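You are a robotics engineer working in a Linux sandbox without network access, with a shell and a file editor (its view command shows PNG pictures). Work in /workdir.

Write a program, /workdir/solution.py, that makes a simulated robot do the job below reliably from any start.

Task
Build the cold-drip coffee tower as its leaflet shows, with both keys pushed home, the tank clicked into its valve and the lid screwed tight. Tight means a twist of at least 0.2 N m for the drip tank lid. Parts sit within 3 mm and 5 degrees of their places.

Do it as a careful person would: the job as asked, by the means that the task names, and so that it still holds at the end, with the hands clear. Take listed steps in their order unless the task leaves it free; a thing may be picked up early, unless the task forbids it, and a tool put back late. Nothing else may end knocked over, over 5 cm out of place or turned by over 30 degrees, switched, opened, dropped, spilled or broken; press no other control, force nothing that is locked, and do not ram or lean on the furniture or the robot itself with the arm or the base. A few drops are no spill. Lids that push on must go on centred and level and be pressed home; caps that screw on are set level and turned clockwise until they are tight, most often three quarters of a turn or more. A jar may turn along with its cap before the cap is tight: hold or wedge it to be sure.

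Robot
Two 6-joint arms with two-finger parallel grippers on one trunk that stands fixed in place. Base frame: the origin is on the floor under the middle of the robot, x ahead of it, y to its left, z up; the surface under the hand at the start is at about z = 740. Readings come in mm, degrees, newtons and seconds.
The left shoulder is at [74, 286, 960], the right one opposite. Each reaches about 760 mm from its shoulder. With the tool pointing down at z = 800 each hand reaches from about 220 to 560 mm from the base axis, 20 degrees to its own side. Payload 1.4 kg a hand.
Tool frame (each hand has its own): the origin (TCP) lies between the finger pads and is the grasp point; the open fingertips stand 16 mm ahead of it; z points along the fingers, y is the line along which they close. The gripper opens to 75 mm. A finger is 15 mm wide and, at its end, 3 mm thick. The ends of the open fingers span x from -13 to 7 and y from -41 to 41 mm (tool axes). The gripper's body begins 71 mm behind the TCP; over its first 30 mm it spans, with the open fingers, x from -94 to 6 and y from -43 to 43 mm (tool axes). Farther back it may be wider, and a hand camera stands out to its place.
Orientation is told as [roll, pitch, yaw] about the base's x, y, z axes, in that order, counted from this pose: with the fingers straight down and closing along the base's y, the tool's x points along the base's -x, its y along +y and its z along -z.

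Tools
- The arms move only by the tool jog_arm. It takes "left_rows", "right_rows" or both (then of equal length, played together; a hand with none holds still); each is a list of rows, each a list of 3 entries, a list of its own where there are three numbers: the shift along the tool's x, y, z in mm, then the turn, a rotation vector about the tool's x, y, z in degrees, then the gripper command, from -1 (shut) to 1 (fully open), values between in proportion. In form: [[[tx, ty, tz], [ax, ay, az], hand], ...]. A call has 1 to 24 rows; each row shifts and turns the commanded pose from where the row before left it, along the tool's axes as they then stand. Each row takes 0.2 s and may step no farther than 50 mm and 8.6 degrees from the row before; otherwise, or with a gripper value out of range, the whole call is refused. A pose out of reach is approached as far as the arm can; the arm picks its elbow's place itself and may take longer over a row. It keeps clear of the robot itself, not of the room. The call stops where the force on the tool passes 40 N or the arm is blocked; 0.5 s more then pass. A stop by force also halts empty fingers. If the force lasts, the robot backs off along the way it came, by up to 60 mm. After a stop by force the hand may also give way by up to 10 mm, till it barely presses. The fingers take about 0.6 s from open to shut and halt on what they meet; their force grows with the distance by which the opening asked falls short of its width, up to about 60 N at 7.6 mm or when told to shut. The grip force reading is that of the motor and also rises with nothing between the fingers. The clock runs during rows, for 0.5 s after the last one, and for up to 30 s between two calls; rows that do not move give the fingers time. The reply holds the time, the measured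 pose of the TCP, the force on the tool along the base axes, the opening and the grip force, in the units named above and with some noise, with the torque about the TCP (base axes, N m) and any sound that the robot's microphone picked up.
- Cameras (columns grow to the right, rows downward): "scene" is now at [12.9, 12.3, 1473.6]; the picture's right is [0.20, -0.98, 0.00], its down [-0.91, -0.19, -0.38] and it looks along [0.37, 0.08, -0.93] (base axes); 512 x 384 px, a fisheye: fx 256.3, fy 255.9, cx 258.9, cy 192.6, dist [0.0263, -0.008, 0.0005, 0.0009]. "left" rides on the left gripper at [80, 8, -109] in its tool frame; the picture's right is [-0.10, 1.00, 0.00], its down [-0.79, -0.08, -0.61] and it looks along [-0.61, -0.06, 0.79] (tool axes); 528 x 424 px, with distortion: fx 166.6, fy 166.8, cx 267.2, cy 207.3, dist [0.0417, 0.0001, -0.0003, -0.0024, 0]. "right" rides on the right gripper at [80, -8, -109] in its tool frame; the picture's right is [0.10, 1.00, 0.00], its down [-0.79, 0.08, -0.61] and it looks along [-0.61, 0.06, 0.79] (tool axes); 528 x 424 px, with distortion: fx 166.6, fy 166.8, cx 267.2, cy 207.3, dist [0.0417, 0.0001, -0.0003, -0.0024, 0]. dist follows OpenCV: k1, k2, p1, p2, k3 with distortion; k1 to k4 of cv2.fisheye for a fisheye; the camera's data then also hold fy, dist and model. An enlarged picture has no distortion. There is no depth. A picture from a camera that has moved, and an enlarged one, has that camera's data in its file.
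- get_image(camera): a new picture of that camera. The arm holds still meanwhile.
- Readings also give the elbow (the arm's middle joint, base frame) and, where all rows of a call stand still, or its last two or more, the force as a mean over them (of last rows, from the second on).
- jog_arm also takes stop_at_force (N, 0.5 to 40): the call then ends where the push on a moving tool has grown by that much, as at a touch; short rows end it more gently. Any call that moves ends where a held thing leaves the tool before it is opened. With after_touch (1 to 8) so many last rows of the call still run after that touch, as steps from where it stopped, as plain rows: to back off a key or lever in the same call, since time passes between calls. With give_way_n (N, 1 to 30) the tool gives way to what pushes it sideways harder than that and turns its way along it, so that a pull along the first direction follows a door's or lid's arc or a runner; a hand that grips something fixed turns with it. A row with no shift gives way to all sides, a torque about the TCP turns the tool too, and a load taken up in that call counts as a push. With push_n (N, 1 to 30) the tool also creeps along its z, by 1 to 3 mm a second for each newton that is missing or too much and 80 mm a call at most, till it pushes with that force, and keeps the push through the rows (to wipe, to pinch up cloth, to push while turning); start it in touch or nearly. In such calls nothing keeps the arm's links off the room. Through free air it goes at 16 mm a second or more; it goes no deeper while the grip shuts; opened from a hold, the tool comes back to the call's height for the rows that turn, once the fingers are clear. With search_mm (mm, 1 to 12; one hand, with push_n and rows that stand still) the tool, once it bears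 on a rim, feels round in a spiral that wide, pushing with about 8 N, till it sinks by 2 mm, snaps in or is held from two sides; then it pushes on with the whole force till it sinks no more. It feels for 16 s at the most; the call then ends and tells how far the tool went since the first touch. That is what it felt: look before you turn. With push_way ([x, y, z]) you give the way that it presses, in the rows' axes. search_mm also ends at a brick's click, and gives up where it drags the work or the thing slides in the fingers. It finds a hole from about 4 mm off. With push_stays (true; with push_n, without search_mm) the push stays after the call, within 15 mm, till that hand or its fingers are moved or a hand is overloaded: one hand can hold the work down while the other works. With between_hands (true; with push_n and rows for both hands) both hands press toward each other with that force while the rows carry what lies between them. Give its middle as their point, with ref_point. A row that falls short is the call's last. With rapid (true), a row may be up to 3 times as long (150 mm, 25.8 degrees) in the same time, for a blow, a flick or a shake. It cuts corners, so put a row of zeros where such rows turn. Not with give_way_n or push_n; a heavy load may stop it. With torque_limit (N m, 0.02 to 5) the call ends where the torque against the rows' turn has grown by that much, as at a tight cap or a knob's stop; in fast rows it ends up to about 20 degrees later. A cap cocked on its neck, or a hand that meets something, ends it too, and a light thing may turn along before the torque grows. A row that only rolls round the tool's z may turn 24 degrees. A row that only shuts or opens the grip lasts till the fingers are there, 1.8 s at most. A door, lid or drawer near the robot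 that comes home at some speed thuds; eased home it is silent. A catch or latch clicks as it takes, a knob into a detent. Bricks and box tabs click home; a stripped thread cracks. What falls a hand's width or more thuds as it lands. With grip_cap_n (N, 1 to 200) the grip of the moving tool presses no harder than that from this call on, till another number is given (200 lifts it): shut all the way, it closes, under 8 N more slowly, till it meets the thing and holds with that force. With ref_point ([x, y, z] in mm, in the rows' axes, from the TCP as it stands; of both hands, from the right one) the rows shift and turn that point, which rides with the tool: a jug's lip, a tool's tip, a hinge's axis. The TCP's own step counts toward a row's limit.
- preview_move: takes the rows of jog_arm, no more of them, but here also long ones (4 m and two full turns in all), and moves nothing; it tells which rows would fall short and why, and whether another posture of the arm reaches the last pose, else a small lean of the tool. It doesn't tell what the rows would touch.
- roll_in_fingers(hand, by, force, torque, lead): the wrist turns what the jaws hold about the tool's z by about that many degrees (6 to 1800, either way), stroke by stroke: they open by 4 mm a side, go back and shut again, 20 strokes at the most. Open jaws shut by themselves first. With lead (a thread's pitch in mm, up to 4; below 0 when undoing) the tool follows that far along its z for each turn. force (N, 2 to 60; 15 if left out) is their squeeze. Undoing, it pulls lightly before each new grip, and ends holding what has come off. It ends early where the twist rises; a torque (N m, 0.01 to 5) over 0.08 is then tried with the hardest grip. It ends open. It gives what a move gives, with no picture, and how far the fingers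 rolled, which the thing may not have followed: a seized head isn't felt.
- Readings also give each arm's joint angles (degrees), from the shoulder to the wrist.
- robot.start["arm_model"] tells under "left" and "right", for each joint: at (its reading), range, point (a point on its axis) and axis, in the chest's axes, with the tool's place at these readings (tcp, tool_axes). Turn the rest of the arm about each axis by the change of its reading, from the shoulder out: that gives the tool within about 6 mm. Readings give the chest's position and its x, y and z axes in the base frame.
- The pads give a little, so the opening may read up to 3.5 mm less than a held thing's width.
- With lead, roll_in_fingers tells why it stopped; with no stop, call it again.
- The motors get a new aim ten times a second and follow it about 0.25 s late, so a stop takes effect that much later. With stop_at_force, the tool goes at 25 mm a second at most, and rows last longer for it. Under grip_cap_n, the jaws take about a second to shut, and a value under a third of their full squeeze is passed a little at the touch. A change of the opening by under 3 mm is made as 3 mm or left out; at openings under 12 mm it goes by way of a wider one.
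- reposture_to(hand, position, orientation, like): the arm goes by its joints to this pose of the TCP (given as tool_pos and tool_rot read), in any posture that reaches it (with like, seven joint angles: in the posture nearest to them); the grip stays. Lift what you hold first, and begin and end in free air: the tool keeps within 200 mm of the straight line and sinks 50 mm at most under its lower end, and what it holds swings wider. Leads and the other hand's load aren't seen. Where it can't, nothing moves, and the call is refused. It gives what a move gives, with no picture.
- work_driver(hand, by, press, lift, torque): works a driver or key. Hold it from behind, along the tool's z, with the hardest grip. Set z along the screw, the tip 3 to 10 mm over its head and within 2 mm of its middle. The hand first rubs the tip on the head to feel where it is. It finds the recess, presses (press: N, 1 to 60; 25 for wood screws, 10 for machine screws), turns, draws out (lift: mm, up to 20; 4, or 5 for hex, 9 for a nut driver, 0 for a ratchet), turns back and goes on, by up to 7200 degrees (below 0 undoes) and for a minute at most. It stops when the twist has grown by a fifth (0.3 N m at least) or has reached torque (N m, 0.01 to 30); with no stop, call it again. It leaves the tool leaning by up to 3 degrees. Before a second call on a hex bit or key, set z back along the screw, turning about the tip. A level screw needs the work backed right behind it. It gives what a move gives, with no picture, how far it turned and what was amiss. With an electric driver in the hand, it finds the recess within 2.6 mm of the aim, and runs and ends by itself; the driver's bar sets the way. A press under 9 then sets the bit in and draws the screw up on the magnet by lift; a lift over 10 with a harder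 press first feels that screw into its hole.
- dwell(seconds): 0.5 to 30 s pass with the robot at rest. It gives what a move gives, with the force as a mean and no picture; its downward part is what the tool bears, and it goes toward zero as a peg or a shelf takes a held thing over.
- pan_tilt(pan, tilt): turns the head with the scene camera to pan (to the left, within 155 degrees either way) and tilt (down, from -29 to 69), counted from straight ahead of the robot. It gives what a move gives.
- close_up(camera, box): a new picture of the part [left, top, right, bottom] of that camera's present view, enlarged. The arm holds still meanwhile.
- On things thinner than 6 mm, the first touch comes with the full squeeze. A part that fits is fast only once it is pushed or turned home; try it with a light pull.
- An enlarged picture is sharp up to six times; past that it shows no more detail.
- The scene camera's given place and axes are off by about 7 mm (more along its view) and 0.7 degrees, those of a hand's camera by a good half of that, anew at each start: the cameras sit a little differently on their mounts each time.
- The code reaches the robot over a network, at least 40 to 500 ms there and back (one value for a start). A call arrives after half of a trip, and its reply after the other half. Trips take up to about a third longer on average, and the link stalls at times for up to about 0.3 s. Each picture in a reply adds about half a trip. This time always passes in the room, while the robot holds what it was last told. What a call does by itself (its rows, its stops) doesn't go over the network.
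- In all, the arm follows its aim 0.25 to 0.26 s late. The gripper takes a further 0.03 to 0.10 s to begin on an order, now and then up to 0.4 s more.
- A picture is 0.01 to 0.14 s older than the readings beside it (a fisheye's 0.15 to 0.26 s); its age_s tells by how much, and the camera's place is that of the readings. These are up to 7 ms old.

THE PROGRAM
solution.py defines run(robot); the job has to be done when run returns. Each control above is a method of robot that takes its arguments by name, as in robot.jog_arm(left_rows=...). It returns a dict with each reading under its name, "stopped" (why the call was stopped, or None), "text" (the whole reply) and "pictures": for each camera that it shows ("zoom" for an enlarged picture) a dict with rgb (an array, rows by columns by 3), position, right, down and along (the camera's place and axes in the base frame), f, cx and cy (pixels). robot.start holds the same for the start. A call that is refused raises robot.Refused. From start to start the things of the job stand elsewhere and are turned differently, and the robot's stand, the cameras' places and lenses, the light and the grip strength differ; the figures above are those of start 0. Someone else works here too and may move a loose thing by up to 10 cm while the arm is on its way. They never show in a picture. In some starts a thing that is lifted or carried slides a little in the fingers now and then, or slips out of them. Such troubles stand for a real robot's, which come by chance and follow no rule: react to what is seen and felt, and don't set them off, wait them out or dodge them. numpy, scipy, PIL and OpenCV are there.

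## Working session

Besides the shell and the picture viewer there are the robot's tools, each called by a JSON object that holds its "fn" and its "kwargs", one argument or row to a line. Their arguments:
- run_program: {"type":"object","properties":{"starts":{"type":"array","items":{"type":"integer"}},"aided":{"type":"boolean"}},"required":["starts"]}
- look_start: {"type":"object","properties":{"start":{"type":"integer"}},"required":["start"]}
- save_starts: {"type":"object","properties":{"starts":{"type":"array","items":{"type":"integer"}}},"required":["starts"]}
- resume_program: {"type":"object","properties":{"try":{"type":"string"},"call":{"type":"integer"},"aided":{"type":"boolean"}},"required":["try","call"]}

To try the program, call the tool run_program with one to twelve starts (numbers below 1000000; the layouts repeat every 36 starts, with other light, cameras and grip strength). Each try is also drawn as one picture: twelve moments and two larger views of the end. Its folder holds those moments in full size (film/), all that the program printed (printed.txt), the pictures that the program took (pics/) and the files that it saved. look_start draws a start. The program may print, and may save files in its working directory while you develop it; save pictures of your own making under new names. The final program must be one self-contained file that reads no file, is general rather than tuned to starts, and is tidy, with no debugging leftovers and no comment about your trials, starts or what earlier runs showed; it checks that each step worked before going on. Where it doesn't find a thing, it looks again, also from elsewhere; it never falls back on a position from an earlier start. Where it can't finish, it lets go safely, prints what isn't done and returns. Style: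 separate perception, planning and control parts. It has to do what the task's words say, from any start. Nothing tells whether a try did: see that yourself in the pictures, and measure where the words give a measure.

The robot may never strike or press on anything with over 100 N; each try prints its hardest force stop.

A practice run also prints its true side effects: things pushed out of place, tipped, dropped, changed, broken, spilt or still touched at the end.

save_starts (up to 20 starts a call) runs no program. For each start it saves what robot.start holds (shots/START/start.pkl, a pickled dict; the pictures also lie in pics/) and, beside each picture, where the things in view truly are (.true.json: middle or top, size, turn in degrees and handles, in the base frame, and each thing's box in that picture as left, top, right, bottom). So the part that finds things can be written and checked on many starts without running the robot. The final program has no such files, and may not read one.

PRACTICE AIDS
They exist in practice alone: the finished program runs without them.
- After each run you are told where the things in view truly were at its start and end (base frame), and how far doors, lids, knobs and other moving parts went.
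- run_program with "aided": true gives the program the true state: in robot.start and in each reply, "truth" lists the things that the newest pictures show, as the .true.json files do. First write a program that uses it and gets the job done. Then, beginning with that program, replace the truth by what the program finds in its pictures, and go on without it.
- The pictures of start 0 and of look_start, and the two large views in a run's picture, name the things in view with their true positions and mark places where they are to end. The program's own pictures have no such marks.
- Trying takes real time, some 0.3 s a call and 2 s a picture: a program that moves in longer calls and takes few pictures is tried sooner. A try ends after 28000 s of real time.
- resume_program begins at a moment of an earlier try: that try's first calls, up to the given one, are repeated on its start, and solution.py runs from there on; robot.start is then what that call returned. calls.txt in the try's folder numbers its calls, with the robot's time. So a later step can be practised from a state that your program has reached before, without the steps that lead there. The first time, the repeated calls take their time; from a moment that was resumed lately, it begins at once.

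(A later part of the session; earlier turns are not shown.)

```bash
cd /workdir && ls -la . dev src runs && cat dev/kin.py dev/exlib.py dev/ex5.py
```

```text
.:
total 40
drwxr-xr-x  8 agent agent 4096 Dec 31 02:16 .
drwxr-xr-x 22 root  root  4096 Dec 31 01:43 ..
drwxr-xr-x  2 agent agent 4096 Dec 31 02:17 dev
drwxr-xr-x  2 agent agent 4096 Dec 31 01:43 pics
drwxr-xr-x 12 agent agent 4096 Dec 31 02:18 runs
drwxr-xr-x 22 agent agent 4096 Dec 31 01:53 shots
-rw-r--r--  1 agent agent 7611 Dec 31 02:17 solution.py
drwxr-xr-x  2 agent agent 4096 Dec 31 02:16 src
drwxr-xr-x  3 agent agent 4096 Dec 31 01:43 start0

dev:
total 52
drwxr-xr-x 2 agent agent 4096 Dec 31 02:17 .
drwxr-xr-x 8 agent agent 4096 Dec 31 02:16 ..
-rw-r--r-- 1 agent agent 6651 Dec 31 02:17 dims.py
-rw-r--r-- 1 agent agent 1236 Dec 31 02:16 dv.py
-rw-r--r-- 1 agent agent 2122 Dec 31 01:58 ex1.py
-rw-r--r-- 1 agent agent 1992 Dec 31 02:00 ex2.py
-rw-r--r-- 1 agent agent 1766 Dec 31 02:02 ex3.py
-rw-r--r-- 1 agent agent 3702 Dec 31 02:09 ex4.py
-rw-r--r-- 1 agent agent 1440 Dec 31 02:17 ex5.py
-rw-r--r-- 1 agent agent 3691 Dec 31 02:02 exlib.py
-rw-r--r-- 1 agent agent 2480 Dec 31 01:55 kin.py
-rw-r--r-- 1 agent agent  659 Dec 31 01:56 mont.py

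runs:
total 48
drwxr-xr-x 12 agent agent 4096 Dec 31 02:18 .
drwxr-xr-x  8 agent agent 4096 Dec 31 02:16 ..
drwxr-xr-x  4 agent agent 4096 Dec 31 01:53 002_start0
drwxr-xr-x  4 agent agent 4096 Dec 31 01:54 003_start0
drwxr-xr-x  4 agent agent 4096 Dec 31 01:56 004_start0
drwxr-xr-x  4 agent agent 4096 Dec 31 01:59 005_start0
drwxr-xr-x  4 agent agent 4096 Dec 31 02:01 006_start0
drwxr-xr-x  4 agent agent 4096 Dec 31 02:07 007_start0
drwxr-xr-x  4 agent agent 4096 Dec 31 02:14 008_start0
drwxr-xr-x  4 agent agent 4096 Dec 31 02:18 009_start0
drwxr-xr-x  4 agent agent 4096 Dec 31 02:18 009_start7
drwxr-xr-x  4 agent agent 4096 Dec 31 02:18 009_start9

src:
total 36
drwxr-xr-x 2 agent agent  4096 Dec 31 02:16 .
drwxr-xr-x 8 agent agent  4096 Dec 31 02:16 ..
-rw-r--r-- 1 agent agent   348 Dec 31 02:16 00_head.py
-rw-r--r-- 1 agent agent  3895 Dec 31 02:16 10_geometry.py
-rw-r--r-- 1 agent agent  4788 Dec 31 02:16 20_shapes.py
-rw-r--r-- 1 agent agent 11309 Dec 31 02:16 40_fit.py
import numpy as np
from scipy.spatial.transform import Rotation

DOWN = np.diag([-1.0, 1.0, -1.0])
SIDE = {'left': 1.0, 'right': -1.0}
Q_LO = np.array([-148.0, -88.0, 2.0, -88.0, 2.0, -118.0])
Q_HI = np.array([173.0, 118.0, 175.0, 88.0, 178.0, 118.0])
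UPPER, FORE, FORE_UP, WRIST, HAND, HAND_OFF = 264.0, 245.0, 60.0, 74.0, 166.3, 44.0

def unit(v):
    v = np.asarray(v, float)
    return v / np.linalg.norm(v)
def rot(v):
    return Rotation.from_rotvec(np.radians(np.asarray(v, float))).as_matrix()
def rotvec(R):
    return np.degrees(Rotation.from_matrix(R).as_rotvec())
def rx(a): return rot([a, 0, 0])
def ry(a): return rot([0, a, 0])
def rz(a): return rot([0, 0, a])
def from_rpy(rpy):
    return Rotation.from_euler('xyz', rpy, degrees=True).as_matrix() @ DOWN
def to_rpy(R):
    return Rotation.from_matrix(R @ DOWN.T).as_euler('xyz', degrees=True)
def wrap(a):
    return (a + 180.0) % 360.0 - 180.0

def fk(hand, q, links=False):
    s = SIDE[hand]
    R1 = rz(-s * q[0])
    shoulder = np.array([60.0, 300.0 * s, 960.0]) + R1 @ [20.0, 0, 0]
    R2 = R1 @ ry(q[1])
    elbow = shoulder + R2 @ [0, 0, UPPER]
    R3 = R2 @ ry(q[2] - 90)
    w1 = elbow + R3 @ [FORE, 0, FORE_UP]
    R4 = R3 @ ry(q[3] - 90)
    w2 = w1 + R4 @ [0, 0, -WRIST]
    R6 = R4 @ rx(s * (q[4] - 90)) @ rz(s * q[5])
    p = w2 + R6 @ [-HAND_OFF, 0, -HAND]
    if links:
        return p, R6 @ DOWN, (shoulder, elbow, w1, w2)
    return p, R6 @ DOWN

def ik(hand, p, R):
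    s = SIDE[hand]
    w2 = np.asarray(p, float) - R @ [HAND_OFF, 0, HAND]
    d = w2 - [60.0, 300.0 * s, 960.0]
    az = np.degrees(np.arctan2(d[1], d[0]))
    M = rz(-az) @ R @ DOWN.T
    pitch = np.degrees(np.arctan2(M[0, 2], M[2, 2]))
    side = np.degrees(np.arcsin(np.clip(-M[1, 2], -1, 1)))
    roll = np.degrees(np.arctan2(M[1, 0], M[1, 1]))
    r = np.hypot(d[0], d[1]) - 20 + WRIST * np.sin(np.radians(pitch))
    h = d[2] + WRIST * np.cos(np.radians(pitch))
    L, F = np.hypot(r, h), np.hypot(FORE, FORE_UP)
    c = (L * L - UPPER ** 2 - F * F) / (2 * UPPER * F)
    if abs(c) > 1:
        return None
    bend = np.arccos(c)
    q2 = np.degrees(np.arctan2(r, h) - np.arctan2(F * np.sin(bend), UPPER + F * np.cos(bend)))
    q3 = np.degrees(bend + np.arctan2(FORE_UP, FORE))
    return np.array([-s * az, q2, q3, wrap(pitch - q2 - q3 + 180), 90 + s * side, s * roll])
def margin(hand, p, R):
    q = ik(hand, p, R)
    if q is None: return -99.0
    return float(min((q - Q_LO).min(), (Q_HI - q).min(), q[2] - 25))
import time, pickle, cv2
np.set_printoptions(precision=2,suppress=True,linewidth=200)
CAMP={'left':np.array([80,8,-109.]),'right':np.array([80,-8,-109.])}
def project_raw(pic,P):
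    d=np.asarray(P,float)-pic['position']
    x,y,z=d@pic['right'],d@pic['down'],d@pic['along']
    k=pic['dist']
    if pic['model']=='fisheye':
        r=np.hypot(x,y);th=np.arctan2(r,z);s=th*(1+k[0]*th**2+k[1]*th**4+k[2]*th**6+k[3]*th**8)/np.maximum(r,1e-9)
        a,b=x*s,y*s
    else:
        x,y=x/z,y/z;r2=x*x+y*y;s=1+k[0]*r2+k[1]*r2*r2+k[4]*r2**3
        a=x*s+2*k[2]*x*y+k[3]*(r2+2*x*x);b=y*s+k[2]*(r2+2*y*y)+2*k[3]*x*y
    return np.stack([pic['f']*a+pic['cx'],pic['fy']*b+pic['cy']],-1)
class Ex:
    def __init__(s,robot):
        s.robot=robot;s.r=robot.start;s.cmd={h:s.pose(h) for h in SIDE};s.g={h:1.0 for h in SIDE};s.log=[]
        s.truth={}
        s.take(robot.start)
    def take(s,r):
        if 'left_tool_pos' in r: s.r=r
        for t in r.get('truth',[]):
            s.truth.setdefault(t['name'],[])
            if not any(np.allclose(t['centre'],u['centre'],atol=3) for u in s.truth[t['name']]): s.truth[t['name']].append(t)
        return r
    def pose(s,h): return np.array(s.r[h+'_tool_pos']),from_rpy(s.r[h+'_tool_rot'])
    def play(s,h,poses,**kw):
        rows=[];p0,R0=s.cmd[h]
        for p,R in poses:
            rows.append([list(map(float,R0.T@(p-p0))),list(map(float,rotvec(R0.T@R))),float(s.g[h])]);p0,R0=p,R
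        for i in range(0,len(rows),24):
            r=s.take(s.robot.jog_arm(**{h+'_rows':rows[i:i+24]},**kw))
            if r['stopped'] or 'out of reach' in r['text']:
                print('STOP',r['stopped'],[x for x in r['text'].split('\n') if 'reach' in x]);s.cmd[h]=s.pose(h);return r
        s.cmd[h]=(p0,R0);return r
    def line(s,h,p,R=None,step=30,**kw):
        p0,R0=s.cmd[h];R=R0 if R is None else R;p=np.asarray(p,float);v=rotvec(R0.T@R)
        n=int(max(1,np.ceil(np.linalg.norm(p-p0)/step),np.ceil(np.linalg.norm(v)/7)))
        return s.play(h,[(p0+(p-p0)*k/n,R0@rot(v*k/n)) for k in range(1,n+1)],**kw)
    def joint(s,h,p,R):
        q0=ik(h,*s.cmd[h]);q1=ik(h,p,R)
        assert margin(h,p,R)>0,(p,q1)
        n=1
        while True:
            ps=[fk(h,q0+(q1-q0)*k/n) for k in range(n+1)]
            if all(np.linalg.norm(a[0]-b[0])<40 and np.linalg.norm(rotvec(a[1].T@b[1]))<8 for a,b in zip(ps,ps[1:])): break
            n+=1
        return s.play(h,ps[1:])
    def grip(s,h,w,**kw):
        s.g[h]=w/37.5-1;return s.play(h,[s.cmd[h]],**kw)
    def shot(s,cam,tag=''):
        r=s.take(s.robot.get_image(camera=cam));p=r['pictures'][cam];s.last=getattr(s,'last',{});s.last[cam]=p
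        s.log.append(dict(cam=cam,tag=tag,pic=p,raw=True,r={k:v for k,v in s.r.items() if k!='pictures'},truth=r.get('truth')));return p
    def zoom(s,cam,P,rad,tag=''):
        p=s.last[cam];P=np.asarray(P,float)
        uv=project_raw(p,P+rad*np.array([p['right'],-p['right'],p['down'],-p['down']]))
        c=uv.mean(0);w=max(np.ptp(uv,axis=0).max()/2,20);H,W=p['rgb'].shape[:2]
        box=[max(0,c[0]-w),max(0,c[1]-w),min(W,c[0]+w),min(H,c[1]+w)]
        r=s.take(s.robot.close_up(camera=cam,box=[int(b) for b in box]));z=r['pictures']['zoom']
        s.log.append(dict(cam=cam,tag=tag,pic=z,raw=False,box=[int(b) for b in box],r={k:v for k,v in s.r.items() if k!='pictures'},truth=r.get('truth')));return z
    def save(s): pickle.dump(s.log,open('log.pkl','wb'))
def view_pose(h,T,dist,az,el,off=20):
    """camera looks toward azimuth az, el degrees below horizontal; target off degrees from the axis toward tool z"""
    d=rz(az)@ry(el)@[1,0,0]
    R=rz(az)@ry(-(90-el)+37.6-off)@DOWN
    return np.asarray(T,float)-dist*d-R@CAMP[h],R
def run(robot):
    e=Ex(robot);T=lambda n,i=0:e.truth[n][i]
    rng=np.random.default_rng(1)
    park={'left':([170,560,980],from_rpy([0,0,60])),'right':([170,-560,980],from_rpy([0,0,-60]))}
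    for h in SIDE: e.joint(h,*park[h])
    e.take(robot.pan_tilt(pan=0,tilt=60)); e.shot('scene')
    for x in (330,570):
        for y in (380,130,-120,-370): e.zoom('scene',[x,y,750],165,'survey')
    c=np.array(T('coffee tower base')['centre']);c[2]=764
    e.zoom('scene',c,125,'base')
    for h in SIDE:
        e.joint(h,[330,SIDE[h]*300,950],from_rpy([0,0,0]))
        e.shot(h,'fing');e.zoom(h,e.pose(h)[0]+[15,0,30],70,'fing')
        n=0
        while n<26:
            R=from_rpy([0,rng.uniform(-85,5),rng.uniform(-100,100)-SIDE[h]*35])@rz(rng.uniform(-25,25))
            p=c+[rng.uniform(-130,130),rng.uniform(-150,150)+SIDE[h]*60,rng.uniform(110,330)]
            if margin(h,p,R)<5: continue
            q=ik(h,p,R)
            if q[1]<-10 or q[2]>140: continue
            cp=p+R@CAMP[h];d=R.T@unit(c-cp)
            if cp[2]<860 or d[2]<0.8 or d[0]<-0.42 or abs(d[1])>.4: continue
            e.joint(h,p,R);e.shot(h,'cal');e.zoom(h,c,135,'cal');n+=1
            if n%6==0:
                for dv in ([0,4,0],[0,-4,0],[4,0,0],[-4,0,0]):
                    e.line(h,e.cmd[h][0]+dv);e.zoom(h,c,135,'small')
        e.joint(h,[330,SIDE[h]*300,950],from_rpy([0,0,0]));e.joint(h,*park[h])
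    e.zoom('scene',c,125,'base')
    e.save()
```

```bash
cd /workdir && cat src/00_head.py src/10_geometry.py src/20_shapes.py src/40_fit.py
```

```text
"""Builds the cold-drip coffee tower with two arms.

The file has five parts: geometry, models (the parts and the robot), perception,
planning and control. Lengths are in mm, angles in degrees, forces in newtons.
"""
import itertools

import cv2
import numpy as np
from scipy.spatial import ConvexHull
from scipy.spatial.transform import Rotation


# =============================================================================
# Geometry
# =============================================================================

X, Y, Z = np.eye(3)


def unit(v):
    v = np.asarray(v, float)
    return v / np.maximum(np.linalg.norm(v, axis=-1, keepdims=True), 1e-12)


def norm(v):
    return float(np.linalg.norm(v))


def wrap(angle):
    return (angle + 180.0) % 360.0 - 180.0


def sind(angle):
    return np.sin(np.radians(angle))


def cosd(angle):
    return np.cos(np.radians(angle))


def azimuth(v):
    return float(np.degrees(np.arctan2(v[1], v[0])))


def angle_between(a, b):
    return float(np.degrees(np.arccos(np.clip(unit(a) @ unit(b), -1.0, 1.0))))


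def rot(vector):
    return Rotation.from_rotvec(np.asarray(vector, float), degrees=True).as_matrix()


def rotvec(R):
    return Rotation.from_matrix(R).as_rotvec(degrees=True)


def rx(angle):
    c, s = cosd(angle), sind(angle)
    return np.array([[1.0, 0.0, 0.0], [0.0, c, -s], [0.0, s, c]])


def ry(angle):
    c, s = cosd(angle), sind(angle)
    return np.array([[c, 0.0, s], [0.0, 1.0, 0.0], [-s, 0.0, c]])


def rz(angle):
    c, s = cosd(angle), sind(angle)
    return np.array([[c, -s, 0.0], [s, c, 0.0], [0.0, 0.0, 1.0]])


def turn_onto(a, b):
    """The least rotation that takes direction a to direction b."""
    axis = np.cross(a, b)
    if norm(axis) < 1e-9:
        axis = np.cross(a, X if abs(a[0]) < 0.9 else Y)
    return rot(unit(axis) * angle_between(a, b))


class Pose:
    """A place p and axes R (as columns)."""

    def __init__(self, p=(0.0, 0.0, 0.0), R=None):
        self.p = np.array(p, float)
        self.R = np.eye(3) if R is None else np.array(R, float)

    def __matmul__(self, other):
        return Pose(self.p + self.R @ other.p, self.R @ other.R)

    def __call__(self, points):
        return np.asarray(points, float) @ self.R.T + self.p

    def local(self, points):
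        return (np.asarray(points, float) - self.p) @ self.R

    def inv(self):
        return Pose(-self.R.T @ self.p, self.R.T)

    def shifted(self, shift):
        return Pose(self.p + shift, self.R)

    def turned(self, R, about):
        return Pose(about + R @ (self.p - about), R @ self.R)

    def stepped(self, step):
        """This pose after a shift and a turn (six numbers) in its own axes."""
        return self @ Pose(step[:3], rot(step[3:]))

    def step_to(self, other):
        return np.r_[self.local(other.p), rotvec(self.R.T @ other.R)]

    def toward(self, other, share):
        return self.stepped(self.step_to(other) * share)


class Solid:
    """A convex body: the points x with normals @ x <= offsets."""

    def __init__(self, corners):
        corners = np.asarray(corners, float)
        planes = np.unique(ConvexHull(corners).equations.round(5), axis=0)
        self.normals, self.offsets = planes[:, :3], -planes[:, 3]
        self.corners = corners
        self.middle = (corners.min(0) + corners.max(0)) / 2
        self.radius = np.linalg.norm(corners - self.middle, axis=1).max()

    def distance(self, points):
        return (points @ self.normals.T - self.offsets).max(-1)

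    def hides(self, eye, points, grow):
        """Whether the body, grown by so much, lies between the eye and each point."""
        room = self.offsets + grow - self.normals @ eye
        rate = (points - eye) @ self.normals.T
        rate = np.where(np.abs(rate) < 1e-9, 1e-9, rate)
        t = room / rate
        enter = np.where(rate < 0, t, 0.0).max(1)
        leave = np.where(rate > 0, t, 1.0).min(1)
        return np.maximum(enter, 0.0) < np.minimum(leave, 1.0)


def box(x, y, z):
    return Solid(list(itertools.product(x, y, z)))


def drum(*levels):
    """A round solid from its (radius, z) levels."""
    angles = np.arange(16) * 22.5
    return Solid([(r * cosd(a), r * sind(a), z) for r, z in levels for a in angles])


# =============================================================================
# Models: the parts
# =============================================================================

TABLE = 740.0
STEP_EDGE, WHITE_LINE = 0, 1


class Shape:
    """What a thing looks like (its edges) and what room it takes (its solids)."""

    def __init__(self, solids, glass=False, spacing=2.5):
        self.solids, self.glass, self.spacing = solids, glass, spacing
        self.corners = np.vstack([s.corners for s in solids])
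        self.middle = (self.corners.min(0) + self.corners.max(0)) / 2
        self.radius = np.linalg.norm(self.corners - self.middle, axis=1).max()
        self.samples = np.zeros((0, 13))
        self.flanks = []
        self.round = False

    def add(self, points, tangents, face_a, face_b, kind=STEP_EDGE):
        columns = np.broadcast_arrays(points, unit(tangents), unit(face_a), unit(face_b))
        self.samples = np.vstack([self.samples, np.c_[np.hstack(columns), np.full(len(points), kind)]])

    def along(self, a, b):
        count = max(1, round(norm(b - a) / self.spacing))
        return a + (b - a) * ((np.arange(count) + 0.5) / count)[:, None]

    def prism(self, outline, low, high, hole=False, pose=Pose(), faces=(1, -1)):
        """Adds the edges of an anticlockwise outline that runs from z = low to z = high."""
        outline = np.c_[np.asarray(outline, float), np.zeros(len(outline))]
        sides = np.roll(outline, -1, 0) - outline
        outward = unit(np.cross(sides, Z))
        for i, (corner, side, out) in enumerate(zip(outline, sides, outward)):
            for face in faces:
                start = corner + Z * (high if face > 0 else low)
                self.add(pose(self.along(start, start + side)), pose.R @ side, pose.R @ Z * face,
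                         pose.R @ (Z * face if hole else out))
            if not hole and np.cross(outward[i - 1], out)[2] > 0.6:
                self.add(pose(self.along(corner + Z * low, corner + Z * high)), pose.R @ Z,
                         pose.R @ outward[i - 1], pose.R @ out)
        return self

    def circle(self, radius, z, face_a, face_b, kind=STEP_EDGE):
        """Adds a circle round the z axis; the faces beside it are given as (outward, up)."""
        count = max(12, round(2 * np.pi * radius / self.spacing))
        angles = np.arange(count) * 360.0 / count
        out = np.c_[cosd(angles), sind(angles), np.zeros(count)]
        self.add(out * radius + Z * z, np.cross(Z, out), out * face_a[0] + Z * face_a[1],
                 out * face_b[0] + Z * face_b[1], kind)
        return self

    def lathe(self, profile):
        """Adds the edges of an outer profile of (radius, z) points, from the bottom up."""
        self.round = True
        profile = np.array([(0.0, profile[0][1])] + list(profile) + [(0.0, profile[-1][1])])
        runs = np.diff(profile, axis=0)
        faces = unit(np.c_[runs[:, 1], -runs[:, 0]])
        for i in range(1, len(profile) - 1):
            if runs[i - 1][0] * runs[i][1] - runs[i - 1][1] * runs[i][0] > 0:
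                self.circle(*profile[i], faces[i - 1], faces[i])
            if runs[i][1] > 2.5:
                self.flanks.append((self.along(profile[i], profile[i + 1]), faces[i]))
        return self

    def edges(self, eye):
        """Points, tangents and kinds of the edges that face an eye (in the shape's axes)."""
        s = self.samples
        sight = unit(eye - s[:, :3])
        s = s[np.maximum((sight * s[:, 6:9]).sum(1), (sight * s[:, 9:12]).sum(1)) > 0.04]
        points, tangents, kinds = [s[:, :3]], [s[:, 3:6]], [s[:, 12]]
        for levels, (out, up) in self.flanks:
            cosine = (out * levels[0, 0] - up * (eye[2] - levels[0, 1])) / max(out * norm(eye[:2]), 1e-6)
            if abs(cosine) > 0.95:
                continue
            for side in (-1, 1):
                radial = rz(azimuth(eye) + side * np.degrees(np.arccos(cosine))) @ X
                points.append(levels[:, :1] * radial + levels[:, 1:] * Z)
                tangents.append(np.tile(out * Z - up * radial, (len(levels), 1)))
                kinds.append(np.full(len(levels), STEP_EDGE))
        return np.vstack(points), np.vstack(tangents), np.concatenate(kinds)


def rectangle(length, width, x=0.0, y=0.0, corner=0.0):
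    points = []
    for k, (sx, sy) in enumerate(((1, 1), (-1, 1), (-1, -1), (1, -1))):
        for a in (90 * k + np.linspace(0, 90, 5) if corner else [0.0]):
            points.append((x + sx * (length / 2 - corner) + corner * cosd(a),
                           y + sy * (width / 2 - corner) + corner * sind(a)))
    return points


def mirrored(half):
    """An outline from its right half, listed from the bottom up."""
    return list(half) + [(-x, y) for x, y in reversed(half)]



# =============================================================================
# Perception: fitting the models to pictures
# =============================================================================

class Frame:
    """A pose within a parent frame; with a shape it is a body that pictures can show."""

    def __init__(self, pose, parent=None, shape=None, name=''):
        self.pose, self.parent, self.shape, self.name = pose, parent, shape, name

    def world(self):
        return self.pose if self.parent is None else self.parent.world() @ self.pose

    def chain(self):
        return [self] + ([] if self.parent is None else self.parent.chain())

    def put(self, world_pose):
        self.pose = world_pose if self.parent is None else self.parent.world().inv() @ world_pose

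    def attach(self, parent):
        world_pose = self.world()
        self.parent = parent
        self.put(world_pose)


class View:
    """An enlarged picture, free of distortion, and the frame of the camera that took it."""

    DIRECTIONS = 8

    def __init__(self, picture, camera):
        self.rgb, self.camera = picture['rgb'], camera
        self.f, self.centre = float(picture['f']), np.array([picture['cx'], picture['cy']], float)
        self.size = np.array(self.rgb.shape[1::-1])
        self.image = cv2.GaussianBlur(255 * (self.rgb.astype(np.float32) / 255) ** 0.8, (0, 0), 0.8)
        self.dx = cv2.Sobel(self.image, cv2.CV_32F, 1, 0) / 4
        self.dy = cv2.Sobel(self.image, cv2.CV_32F, 0, 1) / 4
        self.grain = max(0.6, float(np.percentile(np.sqrt((self.dx ** 2 + self.dy ** 2).sum(2)), 35)))
        self._distances = None

    def project(self, points):
        local = self.camera.world().local(points)
        return self.centre + self.f * local[..., :2] / np.maximum(local[..., 2:], 1.0)

    def inside(self, pixels, border=4):
        return ((pixels > border) & (pixels < self.size - 1 - border)).all(-1)

    def distances(self):
        """For each direction, how far every pixel is from an edge that faces that way."""
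        if self._distances is None:
            dx, dy = (cv2.GaussianBlur(d, (0, 0), 0.8) for d in (self.dx, self.dy))
            found = cv2.Canny((16 * dx).astype(np.int16), (16 * dy).astype(np.int16),
                              16 * 1.2 * self.grain, 16 * 2.2 * self.grain, L2gradient=True) > 0
            facing = np.arctan2(2 * (dx * dy).sum(2), (dx * dx - dy * dy).sum(2)) / (2 * np.pi)
            self._distances = np.stack([
                cv2.distanceTransform(
                    np.uint8(~(found & (np.abs((facing - k / self.DIRECTIONS + 0.5) % 1 - 0.5) < 0.1))),
                    cv2.DIST_L2, 3) for k in range(self.DIRECTIONS)])
        return self._distances

    def edge_offsets(self, pixels, normals, kinds, reach):
        """How far along its normal each pixel is from the likeliest edge, and how clear that is."""
        span = np.arange(-reach - 3.0, reach + 3.01, 0.5, dtype=np.float32)
        across = np.c_[-normals[:, 1], normals[:, 0]]
        profile = 0
        for side in (-2.4, -1.2, 0.0, 1.2, 2.4):
            at = np.float32((pixels + side * across)[:, None] + span[:, None] * normals[:, None])
            profile = profile + cv2.remap(self.image, at[..., 0], at[..., 1], cv2.INTER_LINEAR,
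                                          borderMode=cv2.BORDER_REPLICATE) / 5
        step = np.linalg.norm(profile[:, 7:-3] - profile[:, 3:-7], axis=2)
        red = profile[..., 0]
        line = 1.5 * (red[:, 5:-5] - (red[:, :-10] + red[:, 10:]) / 2 - np.abs(red[:, :-10] - red[:, 10:]) / 4)
        response = np.where(kinds[:, None] == WHITE_LINE, np.maximum(line, 0), step)
        before, peak, after = response[:, :-2], response[:, 1:-1], response[:, 2:]
        where = span[6:-6] + 0.25 * (before - after) / np.minimum(before - 2 * peak + after, -1e-6)
        clear = peak ** 2 / (peak ** 2 + (2.5 * self.grain) ** 2) * ((peak >= before) & (peak > after))
        worth = clear * (peak + 1e-6) ** 0.25 * np.exp(-0.5 * (span[6:-6] / (0.6 * reach)) ** 2)
        rows, best = np.arange(len(pixels)), worth.argmax(1)
        return np.clip(where[rows, best], -reach, reach), clear[rows, best]


def spread(*sigmas):
    """Columns that span how far a frame may be off: three shifts and three turns in its own axes."""
    return np.diag(np.array(sigmas, float))[:, np.array(sigmas) > 0]


class Fit:
    """Moves the free frames until the bodies' edges lie on those of the pictures.

    free maps each frame to its spread; blockers are bodies that only hide things.
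    """

    EDGE_NOISE = 1.5

    def __init__(self, views, bodies, free, blockers=()):
        self.views, self.bodies, self.free = list(views), list(bodies), dict(free)
        self.blockers = [b for b in dict.fromkeys(self.bodies + list(blockers)) if not b.shape.glass]
        self.start = {frame: frame.pose for frame in self.free}
        ends = np.cumsum([0] + [s.shape[1] for s in self.free.values()])
        self.slot = {frame: slice(a, b) for frame, a, b in zip(self.free, ends, ends[1:])}
        self.x = np.zeros(ends[-1])
        self.covariance = np.eye(ends[-1])
        self.support, self.seen, self.sets = {}, {}, []

    def apply(self, x):
        self.x = x
        for frame, columns in self.free.items():
            frame.pose = self.start[frame].stepped(columns @ x[self.slot[frame]])

    def collect(self):
        """Lists, for each picture and body, the edge samples that should show."""
        self.sets = []
        for view, body in itertools.product(self.views, self.bodies):
            eye, pose = view.camera.world().p, body.world()
            points, tangents, kinds = body.shape.edges(pose.local(eye))
            world = pose(points)
            keep = np.flatnonzero(view.inside(view.project(world)) & (world[:, 2] > TABLE - 8)
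                                  & (view.camera.world().local(world)[:, 2] > 25))
            for other in self.blockers:
                if len(keep):
                    keep = keep[~hidden(other, eye, world[keep], -0.7 if other is body else 0.3)]
            if len(keep):
                self.sets.append((view, body, points[keep], tangents[keep], kinds[keep]))

    def linearise(self, view, body, points, tangents):
        """Pixels and normals of edge samples, and how the pixels move with the unknowns."""
        pose, camera = body.world(), view.camera.world()
        world = pose(points)
        local = camera.local(world)
        depth = np.maximum(local[:, 2:], 1.0)
        lens = view.f / depth[:, :, None] * (camera.R.T[:2] - (local[:, :2] / depth)[:, :, None] * camera.R.T[2])
        along = unit((lens @ (tangents @ pose.R.T)[:, :, None])[..., 0])
        slopes = np.zeros((len(points), 2, len(self.x)))
        for sign, chain in ((1, body.chain()), (-1, view.camera.chain())):
            for frame in chain:
                if frame in self.free:
                    at = frame.world()
                    swing = np.radians(np.cross((world - at.p)[:, None], lens))
                    slopes[:, :, self.slot[frame]] += sign * np.dstack([lens @ at.R, swing @ at.R]) @ self.free[frame]
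        return view.centre + view.f * local[:, :2] / depth, np.c_[-along[:, 1], along[:, 0]], slopes

    def search(self, tries=1200):
        """Finds the rough answer by trying many at once, with ever sharper eyes."""
        self.collect()
        total = sum(len(s[2]) for s in self.sets)
        if total < 8:
            return self
        parts, every = [], max(1, total // 350)
        for view, body, points, tangents, _ in self.sets:
            pixels, normals, slopes = self.linearise(view, body, points[::every], tangents[::every])
            facing = np.round(np.arctan2(normals[:, 1], normals[:, 0]) / np.pi * view.DIRECTIONS)
            parts.append((view, np.float32(pixels), facing.astype(int) % view.DIRECTIONS, np.float32(slopes)))
        slopes = np.concatenate([p[3] for p in parts]).reshape(-1, len(self.x))
        power, axes = np.linalg.eigh(2 * slopes.T @ slopes / len(slopes))
        swing = np.sqrt(np.maximum(power, 1e-9))
        random = np.random.default_rng(len(slopes))
        blur = float(np.clip(swing.max() / 4, 1.5, 9.0))
        steps = 1.2 * random.standard_normal((2 * tries, len(self.x))) * np.minimum(1, swing / blur) @ axes.T
        steps[0] = 0
        for level in range(7):
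            score = -0.004 * ((self.x + steps) ** 2).sum(1)
            for view, pixels, facing, slope in parts:
                at = np.rint(pixels[:, :, None] + slope @ np.float32(steps.T)).astype(np.int32)
                far = view.distances()[facing[:, None], at[:, 1].clip(0, view.size[1] - 1),
                                       at[:, 0].clip(0, view.size[0] - 1)]
                score += (1 / (1 + (far / blur) ** 2)).sum(0) / (len(slopes) / 2)
            best = steps[np.argsort(-score)[:max(6, 60 >> level)]]
            jitter = random.standard_normal((tries, len(self.x))) * np.minimum(0.5, 0.8 * blur / swing) @ axes.T
            steps = np.vstack([best, best[random.integers(len(best), size=tries)]
                               + jitter * random.uniform(0.2, 1.0, (tries, 1))])
            blur = max(1.2, 0.65 * blur)
        self.apply(self.x + best[0])
        return self

    def refine(self, reaches=(5, 4, 3, 2, 2)):
        """Least squares on the edges nearby; notes how well each body is borne out."""
        for turn, reach in enumerate(reaches):
            if turn in (0, 2):
                self.collect()
            if not self.sets:
                break
            rows = []
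            for view, body, points, tangents, kinds in self.sets:
                pixels, normals, slopes = self.linearise(view, body, points, tangents)
                rows.append(((normals[:, :, None] * slopes).sum(1), *view.edge_offsets(pixels, normals, kinds, reach)))
            slopes, offsets, clear = (np.concatenate(c) for c in zip(*rows))
            step = np.zeros(len(self.x))
            for _ in range(4):
                weight = clear / (1 + ((offsets - slopes @ step) / (0.3 * reach)) ** 2) / self.EDGE_NOISE ** 2
                self.covariance = np.linalg.inv((slopes.T * weight) @ slopes + np.eye(len(step)))
                step = self.covariance @ (slopes.T @ (weight * offsets) - self.x)
            self.apply(self.x + step)
            hits = {body: [] for body in self.bodies}
            for (_, body, *_), (slope, offset, clarity) in zip(self.sets, rows):
                hits[body] += list(clarity * (np.abs(offset - slope @ step) < 1.3))
            self.seen = {body: len(h) for body, h in hits.items()}
            self.support = {body: float(np.sum(h)) / (len(h) + 5) for body, h in hits.items()}
        return self

    def undo(self):
        self.apply(np.zeros(len(self.x)))


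def hidden(body, eye, points, grow):
    """Which points a body hides from an eye."""
    pose = body.world()
    eye, points = pose.local(eye), pose.local(points)
    sight = unit(points - eye)
    result = np.zeros(len(points), bool)
    for solid in body.shape.solids:
        near = np.flatnonzero(np.linalg.norm(np.cross(sight, solid.middle - eye), axis=1) < solid.radius + 2)
        if len(near):
            result[near] |= solid.hides(eye, points[near], grow)
    return result
```

```bash
cd /workdir && cat dev/dv.py dev/dims.py dev/mont.py
```

```text
# development helpers
import glob,pickle,sys,time,json,os
from PIL import Image, ImageDraw
def src(*names):
    return ''.join(open(f).read() for f in sorted(glob.glob('/workdir/src/*.py')) if not names or os.path.basename(f)[:2] in names)
def load(n): return pickle.load(open(glob.glob(f'/workdir/runs/{n}*/log.pkl')[0],'rb'))
def campose(p):
    import numpy as np
    R=np.c_[p['right'],p['down'],p['along']];u,_,v=np.linalg.svd(R);return p['position'],u@v
def draw(fit,view,s=1.5,flip=False):
    import numpy as np, cv2
    im=cv2.resize(view.rgb,None,fx=s,fy=s,interpolation=cv2.INTER_CUBIC)
    fit.collect()
    for v,b,P,T,K in fit.sets:
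        if v is not view: continue
        px,n,_=fit.linearise(v,b,P,T);o,c=v.edge_offsets(px,n,K,2)
        for q,oo,cc in zip(px,o,c):
            cv2.circle(im,tuple(int(x) for x in np.round(((q+0.5)*s-0.5)*16)),16,(0,255,0) if abs(oo)<1.3 and cc>0.4 else (255,0,0),-1,cv2.LINE_AA,4)
    return im[::-1,::-1] if flip else im
def sheet(ims,cols,out='/tmp/m.png'):
    w=max(i.shape[1] for i in ims);h=max(i.shape[0] for i in ims)
    M=Image.new('RGB',(w*cols,h*((len(ims)+cols-1)//cols)))
    for k,i in enumerate(ims): M.paste(Image.fromarray(i),(k%cols*w,k//cols*h))
    M.save(out)
import sys;sys.path.insert(0,'/workdir/dev')
from dv import *
exec(src('00','10','20','40'))
exec(open('/workdir/dev/kin.py').read().replace('def unit','def _u').replace('def wrap','def _w'))
np.set_printoptions(precision=2,suppress=True,linewidth=200)
L6,L7,L8=load('006'),load('007'),load('008')
def circ(r,n=24): return [(r*cosd(a),r*sind(a)) for a in np.arange(n)*360/n]
def base(p):
    s=Shape([box((-94,94),(-60,60),(0,24)),box((-100,100),(-54,54),(0,24))])
    s.prism(rectangle(200,120,corner=p['c']),2,24,faces=(1,))
    s.prism(rectangle(p['ml'],p['mw']),0,2,faces=(-1,))
    for x in (-1,1): s.prism(rectangle(p['st'],p['sw'],x=x*p['sx']),2,24,hole=True,faces=(1,))
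    s.circle(p['r'],24,(0,1),(0,1));return s
def shelf(w):
  def f(p):
    s=Shape([box((-84,84),(-w/2,w/2),(0,10)),box((-90,90),(6-w/2,w/2-6),(0,10))]);s.prism(rectangle(180,w,corner=p['c']),0,10)
    for x in (-1,1): s.prism(rectangle(p['st'],p['sw'],x=x*p['sx']),0,10,hole=True)
    s.circle(p['r'],10,(0,1),(0,1));return s
  return f
def upr(p):
    s=Shape([box((-18,18),(-6,6),(0,240)),box((-28,28),(-6,6),(19,121)),box((-10,10),(-5,5),(240,275))]);P=Pose(R=rx(90))
    s.prism(mirrored([(p['a'],0),(p['a'],p['h0']),(28,p['h0']),(28,p['h1']),(p['b'],p['h1']),(p['b'],p['h2']),(p['t'],p['h2']),(p['t'],276)]),-6,6,pose=P)
    s.prism(rectangle(p['kw'],p['kh'],y=p['kz']),-6,6,hole=True,pose=P);return s
def carafe(p):
    s=Shape([drum((29,0),(29,50))],glass=True).lathe([(p['rb'],0),(29,2),(29,p['h1']),(p['rn'],p['h2']),(p['rn'],72)])
    s.circle(p['ri'],72,(0,1),(0,1)).circle(p['rf'],p['hf'],(0,1),(0,1))
    for k in ('z1','z2'): s.circle(29.1,p[k],(1,0),(1,0),WHITE_LINE)
    return s
def chamber(p):
    s=Shape([drum((26,20),(26,80))],glass=True).lathe([(p['rs']-1.5,0),(p['rs'],1.5),(p['rs'],p['h1']),(26,p['h1']),(26,80)])
    s.circle(p['ri'],80,(0,1),(0,1)).circle(p['ri'],p['hf'],(0,1),(0,1)).circle(26.1,p['z1'],(1,0),(1,0),WHITE_LINE)
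    return s
def tank(p):
    s=Shape([drum((29,26),(29,80))],glass=True).lathe([(p['rs']-1.5,0),(p['rs'],1.5),(p['rs'],p['h1']),(29,p['h2']),(29,p['h3']),(p['rn'],p['h4']),(p['rn'],96)])
    for k in ('z1','z2','z3'): s.circle(29.1,p[k],(1,0),(1,0),WHITE_LINE)
    for k in ('o1','o2'): s.circle(p['rs']+.3,p[k],(1,0),(1,0))
    return s
def funnel(p):
    return Shape([drum((24,8),(24,19)),drum((17,1),(17,8))]).lathe([(p['r0'],0),(p['r'],2),(p['r'],p['h']),(24,p['h']),(24,p['H'])])
def spreader(p):
    return Shape([drum((28,7),(28,17)),drum((22,1),(22,7))]).lathe([(p['r0'],0),(p['r'],2),(p['r'],p['h']),(28,p['h']),(28,p['H'])]).circle(p['ri'],p['H'],(0,1),(0,1))
def valve(p):
    return Shape([drum((16,26),(16,44)),drum((7.5,6),(7.5,26))]).lathe([(p['r0'],0),(p['r'],p['h0']),(p['r'],p['h']),(16,p['h']),(16,44)]).circle(p['ri'],44,(0,1),(0,1))
def lid(p):
    return Shape([drum((29,0),(29,14))]).lathe([(p['r'],0),(p['r'],p['h']),(p['rt'],14)])
def filt(p):
    return Shape([drum((22,0),(22,3)),drum((3.5,3),(3.5,73))]).lathe([(22,0),(22,p['h']),(p['r'],p['h']),(p['r'],73),(2,74)]).circle(p['ri'],p['h'],(0,1),(0,1))
def key(p):
    s=Shape([box((p['x'],21),(-7.5,7.5),(0,22)),box((-19,7),(-4.5,4.5),(0,8))],spacing=1.5)
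    s.prism(rectangle(21-p['x'],16,x=(21+p['x'])/2),0,22)
    s.prism([(p['x'],p['w']),(-17,p['w']),(-21,p['wt']),(-21,-p['wt']),(-17,-p['w']),(p['x'],-p['w'])],0,p['h']);return s
def solve(build,p,shots,n=6):
    fits=[]
    for l,pose,sp in shots:
        v=View(l['pic'],Frame(Pose(*campose(l['pic']))));b=Frame(pose,shape=build(p))
        f=Fit([v],[b],{b:sp}).search().refine();fits.append(f)
    keys=list(p)
    for it in range(n):
        A=np.eye(len(keys))/2.0;g=np.zeros(len(keys))
        for f in fits:
            b=f.bodies[0];v=f.views[0];b.shape=build(p);f.refine((3,2));eye=b.pose.local(v.camera.pose.p)
            P,T,K=b.shape.edges(eye);f.collect();keep=np.array([np.abs(f.sets[0][2]-q).sum(1).min()<1e-9 for q in P])
            px,nn,S=f.linearise(v,b,P,T);o,c=v.edge_offsets(px,nn,K,4 if it<3 else 2);w=c*keep/(1+(o/(1.5 if it<3 else .6))**2)
            J=(nn[:,:,None]*S).sum(1);D=np.zeros((len(P),len(keys)))
            for j,k in enumerate(keys):
                P2=build({**p,k:p[k]+1e-4}).edges(eye)[0]
                if len(P2)==len(P): D[:,j]=((v.project(b.pose(P2))-px)*nn).sum(1)/1e-4
            H=np.linalg.inv((J.T*w)@J+np.eye(J.shape[1]));B=(D.T*w)@J
            A+=(D.T*w)@D-B@H@B.T;g+=D.T@(w*o)-B@H@(J.T@(w*o))
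        d=np.linalg.solve(A,g)
        for k,x in zip(keys,d): p[k]+=x
    print({k:round(float(v),2) for k,v in p.items()},[round(f.support[f.bodies[0]],2) for f in fits])
    return [draw(f,f.views[0],0.8,True) for f in fits]
S6=spread(10,10,10,2,2,2);S5=spread(8,8,8,2,2,0)
def held(l,dz,R=np.eye(3),ex=(0,0,0)): return (l,Pose(np.array(l['r']['right_tool_pos'])+ex,R)@Pose([0,0,dz]),spread(6,6,5,3,3,0))
ims=[]
B=Pose([423,50,740],rz(-102))
ims+=solve(base,dict(c=8,ml=200,mw=120,st=12.6,sw=40.6,sx=58,r=29.8),[(l,B,S6) for l in (L6[1],L6[6],L8[50])])[-1:]
ims+=solve(shelf(44),dict(c=8,st=13,sw=23,sx=58,r=8.5),[(l,Pose([585,41,740],rz(103)),S6) for l in (L6[2],L6[8])])[-1:]
ims+=solve(shelf(58),dict(c=8,st=13,sw=37,sx=58,r=12.5),[(l,Pose([465,399,748],rz(6)),S6) for l in (L6[3],L6[10])])[:1]
ims+=solve(upr,dict(a=20,h0=18.5,h1=121.5,b=18,h2=242,t=11,kw=10.4,kh=9.6,kz=256.8),[(L6[4],Pose([x,y,754],rz(-84)@rx(-90))@Pose([0,0,-138]),S6) for x,y in((498,222),(489,309))])[:1]
ims+=solve(carafe,dict(rb=27.5,h1=50,rn=20.7,h2=64,ri=17.5,rf=26,hf=4,z1=22,z2=40),[held(L7[4],-80),held(L7[6],-80),(L6[14],Pose([452,-119,740]),S5),held(L7[2],-80)])
ims+=solve(chamber,dict(rs=11.5,h1=20,ri=23,hf=23,z1=50),[held(L7[20],-83),held(L7[22],-83),(L6[20],Pose([421,-281,740]),S5),(L6[22],Pose([421,-281,740]),S5)])
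TK=Pose([357,-170,769],rz(115)@ry(-90))@Pose([0,0,-48])
ims+=solve(tank,dict(rs=10.5,h1=14,h2=26,h3=80,h4=83,rn=26,z1=41,z2=58,z3=74,o1=5,o2=7.5),[(L6[38],TK,S5),(L6[40],TK,S5)])
ims+=solve(funnel,dict(r0=15.4,r=17.1,h=8,H=19),[held(L8[10],-27),held(L8[12],-27),(L6[18],Pose([262,-143,740]),S5)])[1:]
ims+=solve(spreader,dict(r0=20.3,r=22,h=7,H=17,ri=26),[held(L8[14],-28),held(L8[16],-28),(L6[26],Pose([280,-29,740]),S5),(L6[28],Pose([280,-29,740]),S5)])[1::2]
Rv=from_rpy([0,0,30])@from_rpy([0,-15,-19]).T
ims+=solve(valve,dict(r0=4,r=7.8,h0=6,h=26,ri=13),[held(L7[k],-52,Rv) for k in (43,45,47,49)])[:2]
ims+=solve(lid,dict(r=29.5,h=12.5,rt=28),[held(L7[k],-24) for k in (52,54,58)]+[(L6[32],Pose([414,-379,740]),S5)])[-1:]
ims+=solve(filt,dict(h=3,r=3.5,ri=19),[(L6[24],Pose([589,-154,740]),S5)])
ims+=solve(key,dict(x=7,w=4.9,wt=3,h=8),[(L6[36],Pose([299,-306,740],rz(-90)),spread(8,8,8,2,2,3))])
sheet(ims,5)
import sys
from PIL import Image, ImageDraw
def mont(files,out,cols=3,scale=1.0,label=True):
    ims=[Image.open(f).convert('RGB') for f in files]
    ims=[i.resize((int(i.width*scale),int(i.height*scale)),Image.LANCZOS) for i in ims]
    w=max(i.width for i in ims);h=max(i.height for i in ims)
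    rows=(len(ims)+cols-1)//cols
    M=Image.new('RGB',(w*cols,h*rows))
    for k,i in enumerate(ims):
        M.paste(i,(k%cols*w,k//cols*h))
        if label: ImageDraw.Draw(M).text((k%cols*w+3,k//cols*h+3),files[k].split('/')[-1],fill=(255,255,0))
    M.save(out)
if __name__=='__main__':
    mont(sys.argv[4:],sys.argv[1],int(sys.argv[2]),float(sys.argv[3]))
```

View /workdir/start0/pics/000_scene.png

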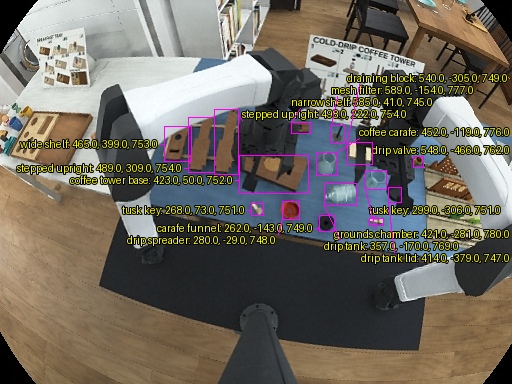

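```bash
cd /workdir && sed -i 's/d\[2\]<0.8 or d\[0\]<-0.42 or abs(d\[1\])>.4/d[2]<0.75 or d[0]<-0.42 or d[0]>-0.02 or abs(d[1])>.5/' dev/ex5.py && cat dev/kin.py dev/exlib.py dev/ex5.py > solution.py && rm -rf runs/009_* && grep -n "d\[0\]" solution.py
```

```text
47:    az = np.degrees(np.arctan2(d[1], d[0]))
52:    r = np.hypot(d[0], d[1]) - 20 + WRIST * np.sin(np.radians(pitch))
153:            if cp[2]<860 or d[2]<0.75 or d[0]<-0.42 or d[0]>-0.02 or abs(d[1])>.5: continue
```

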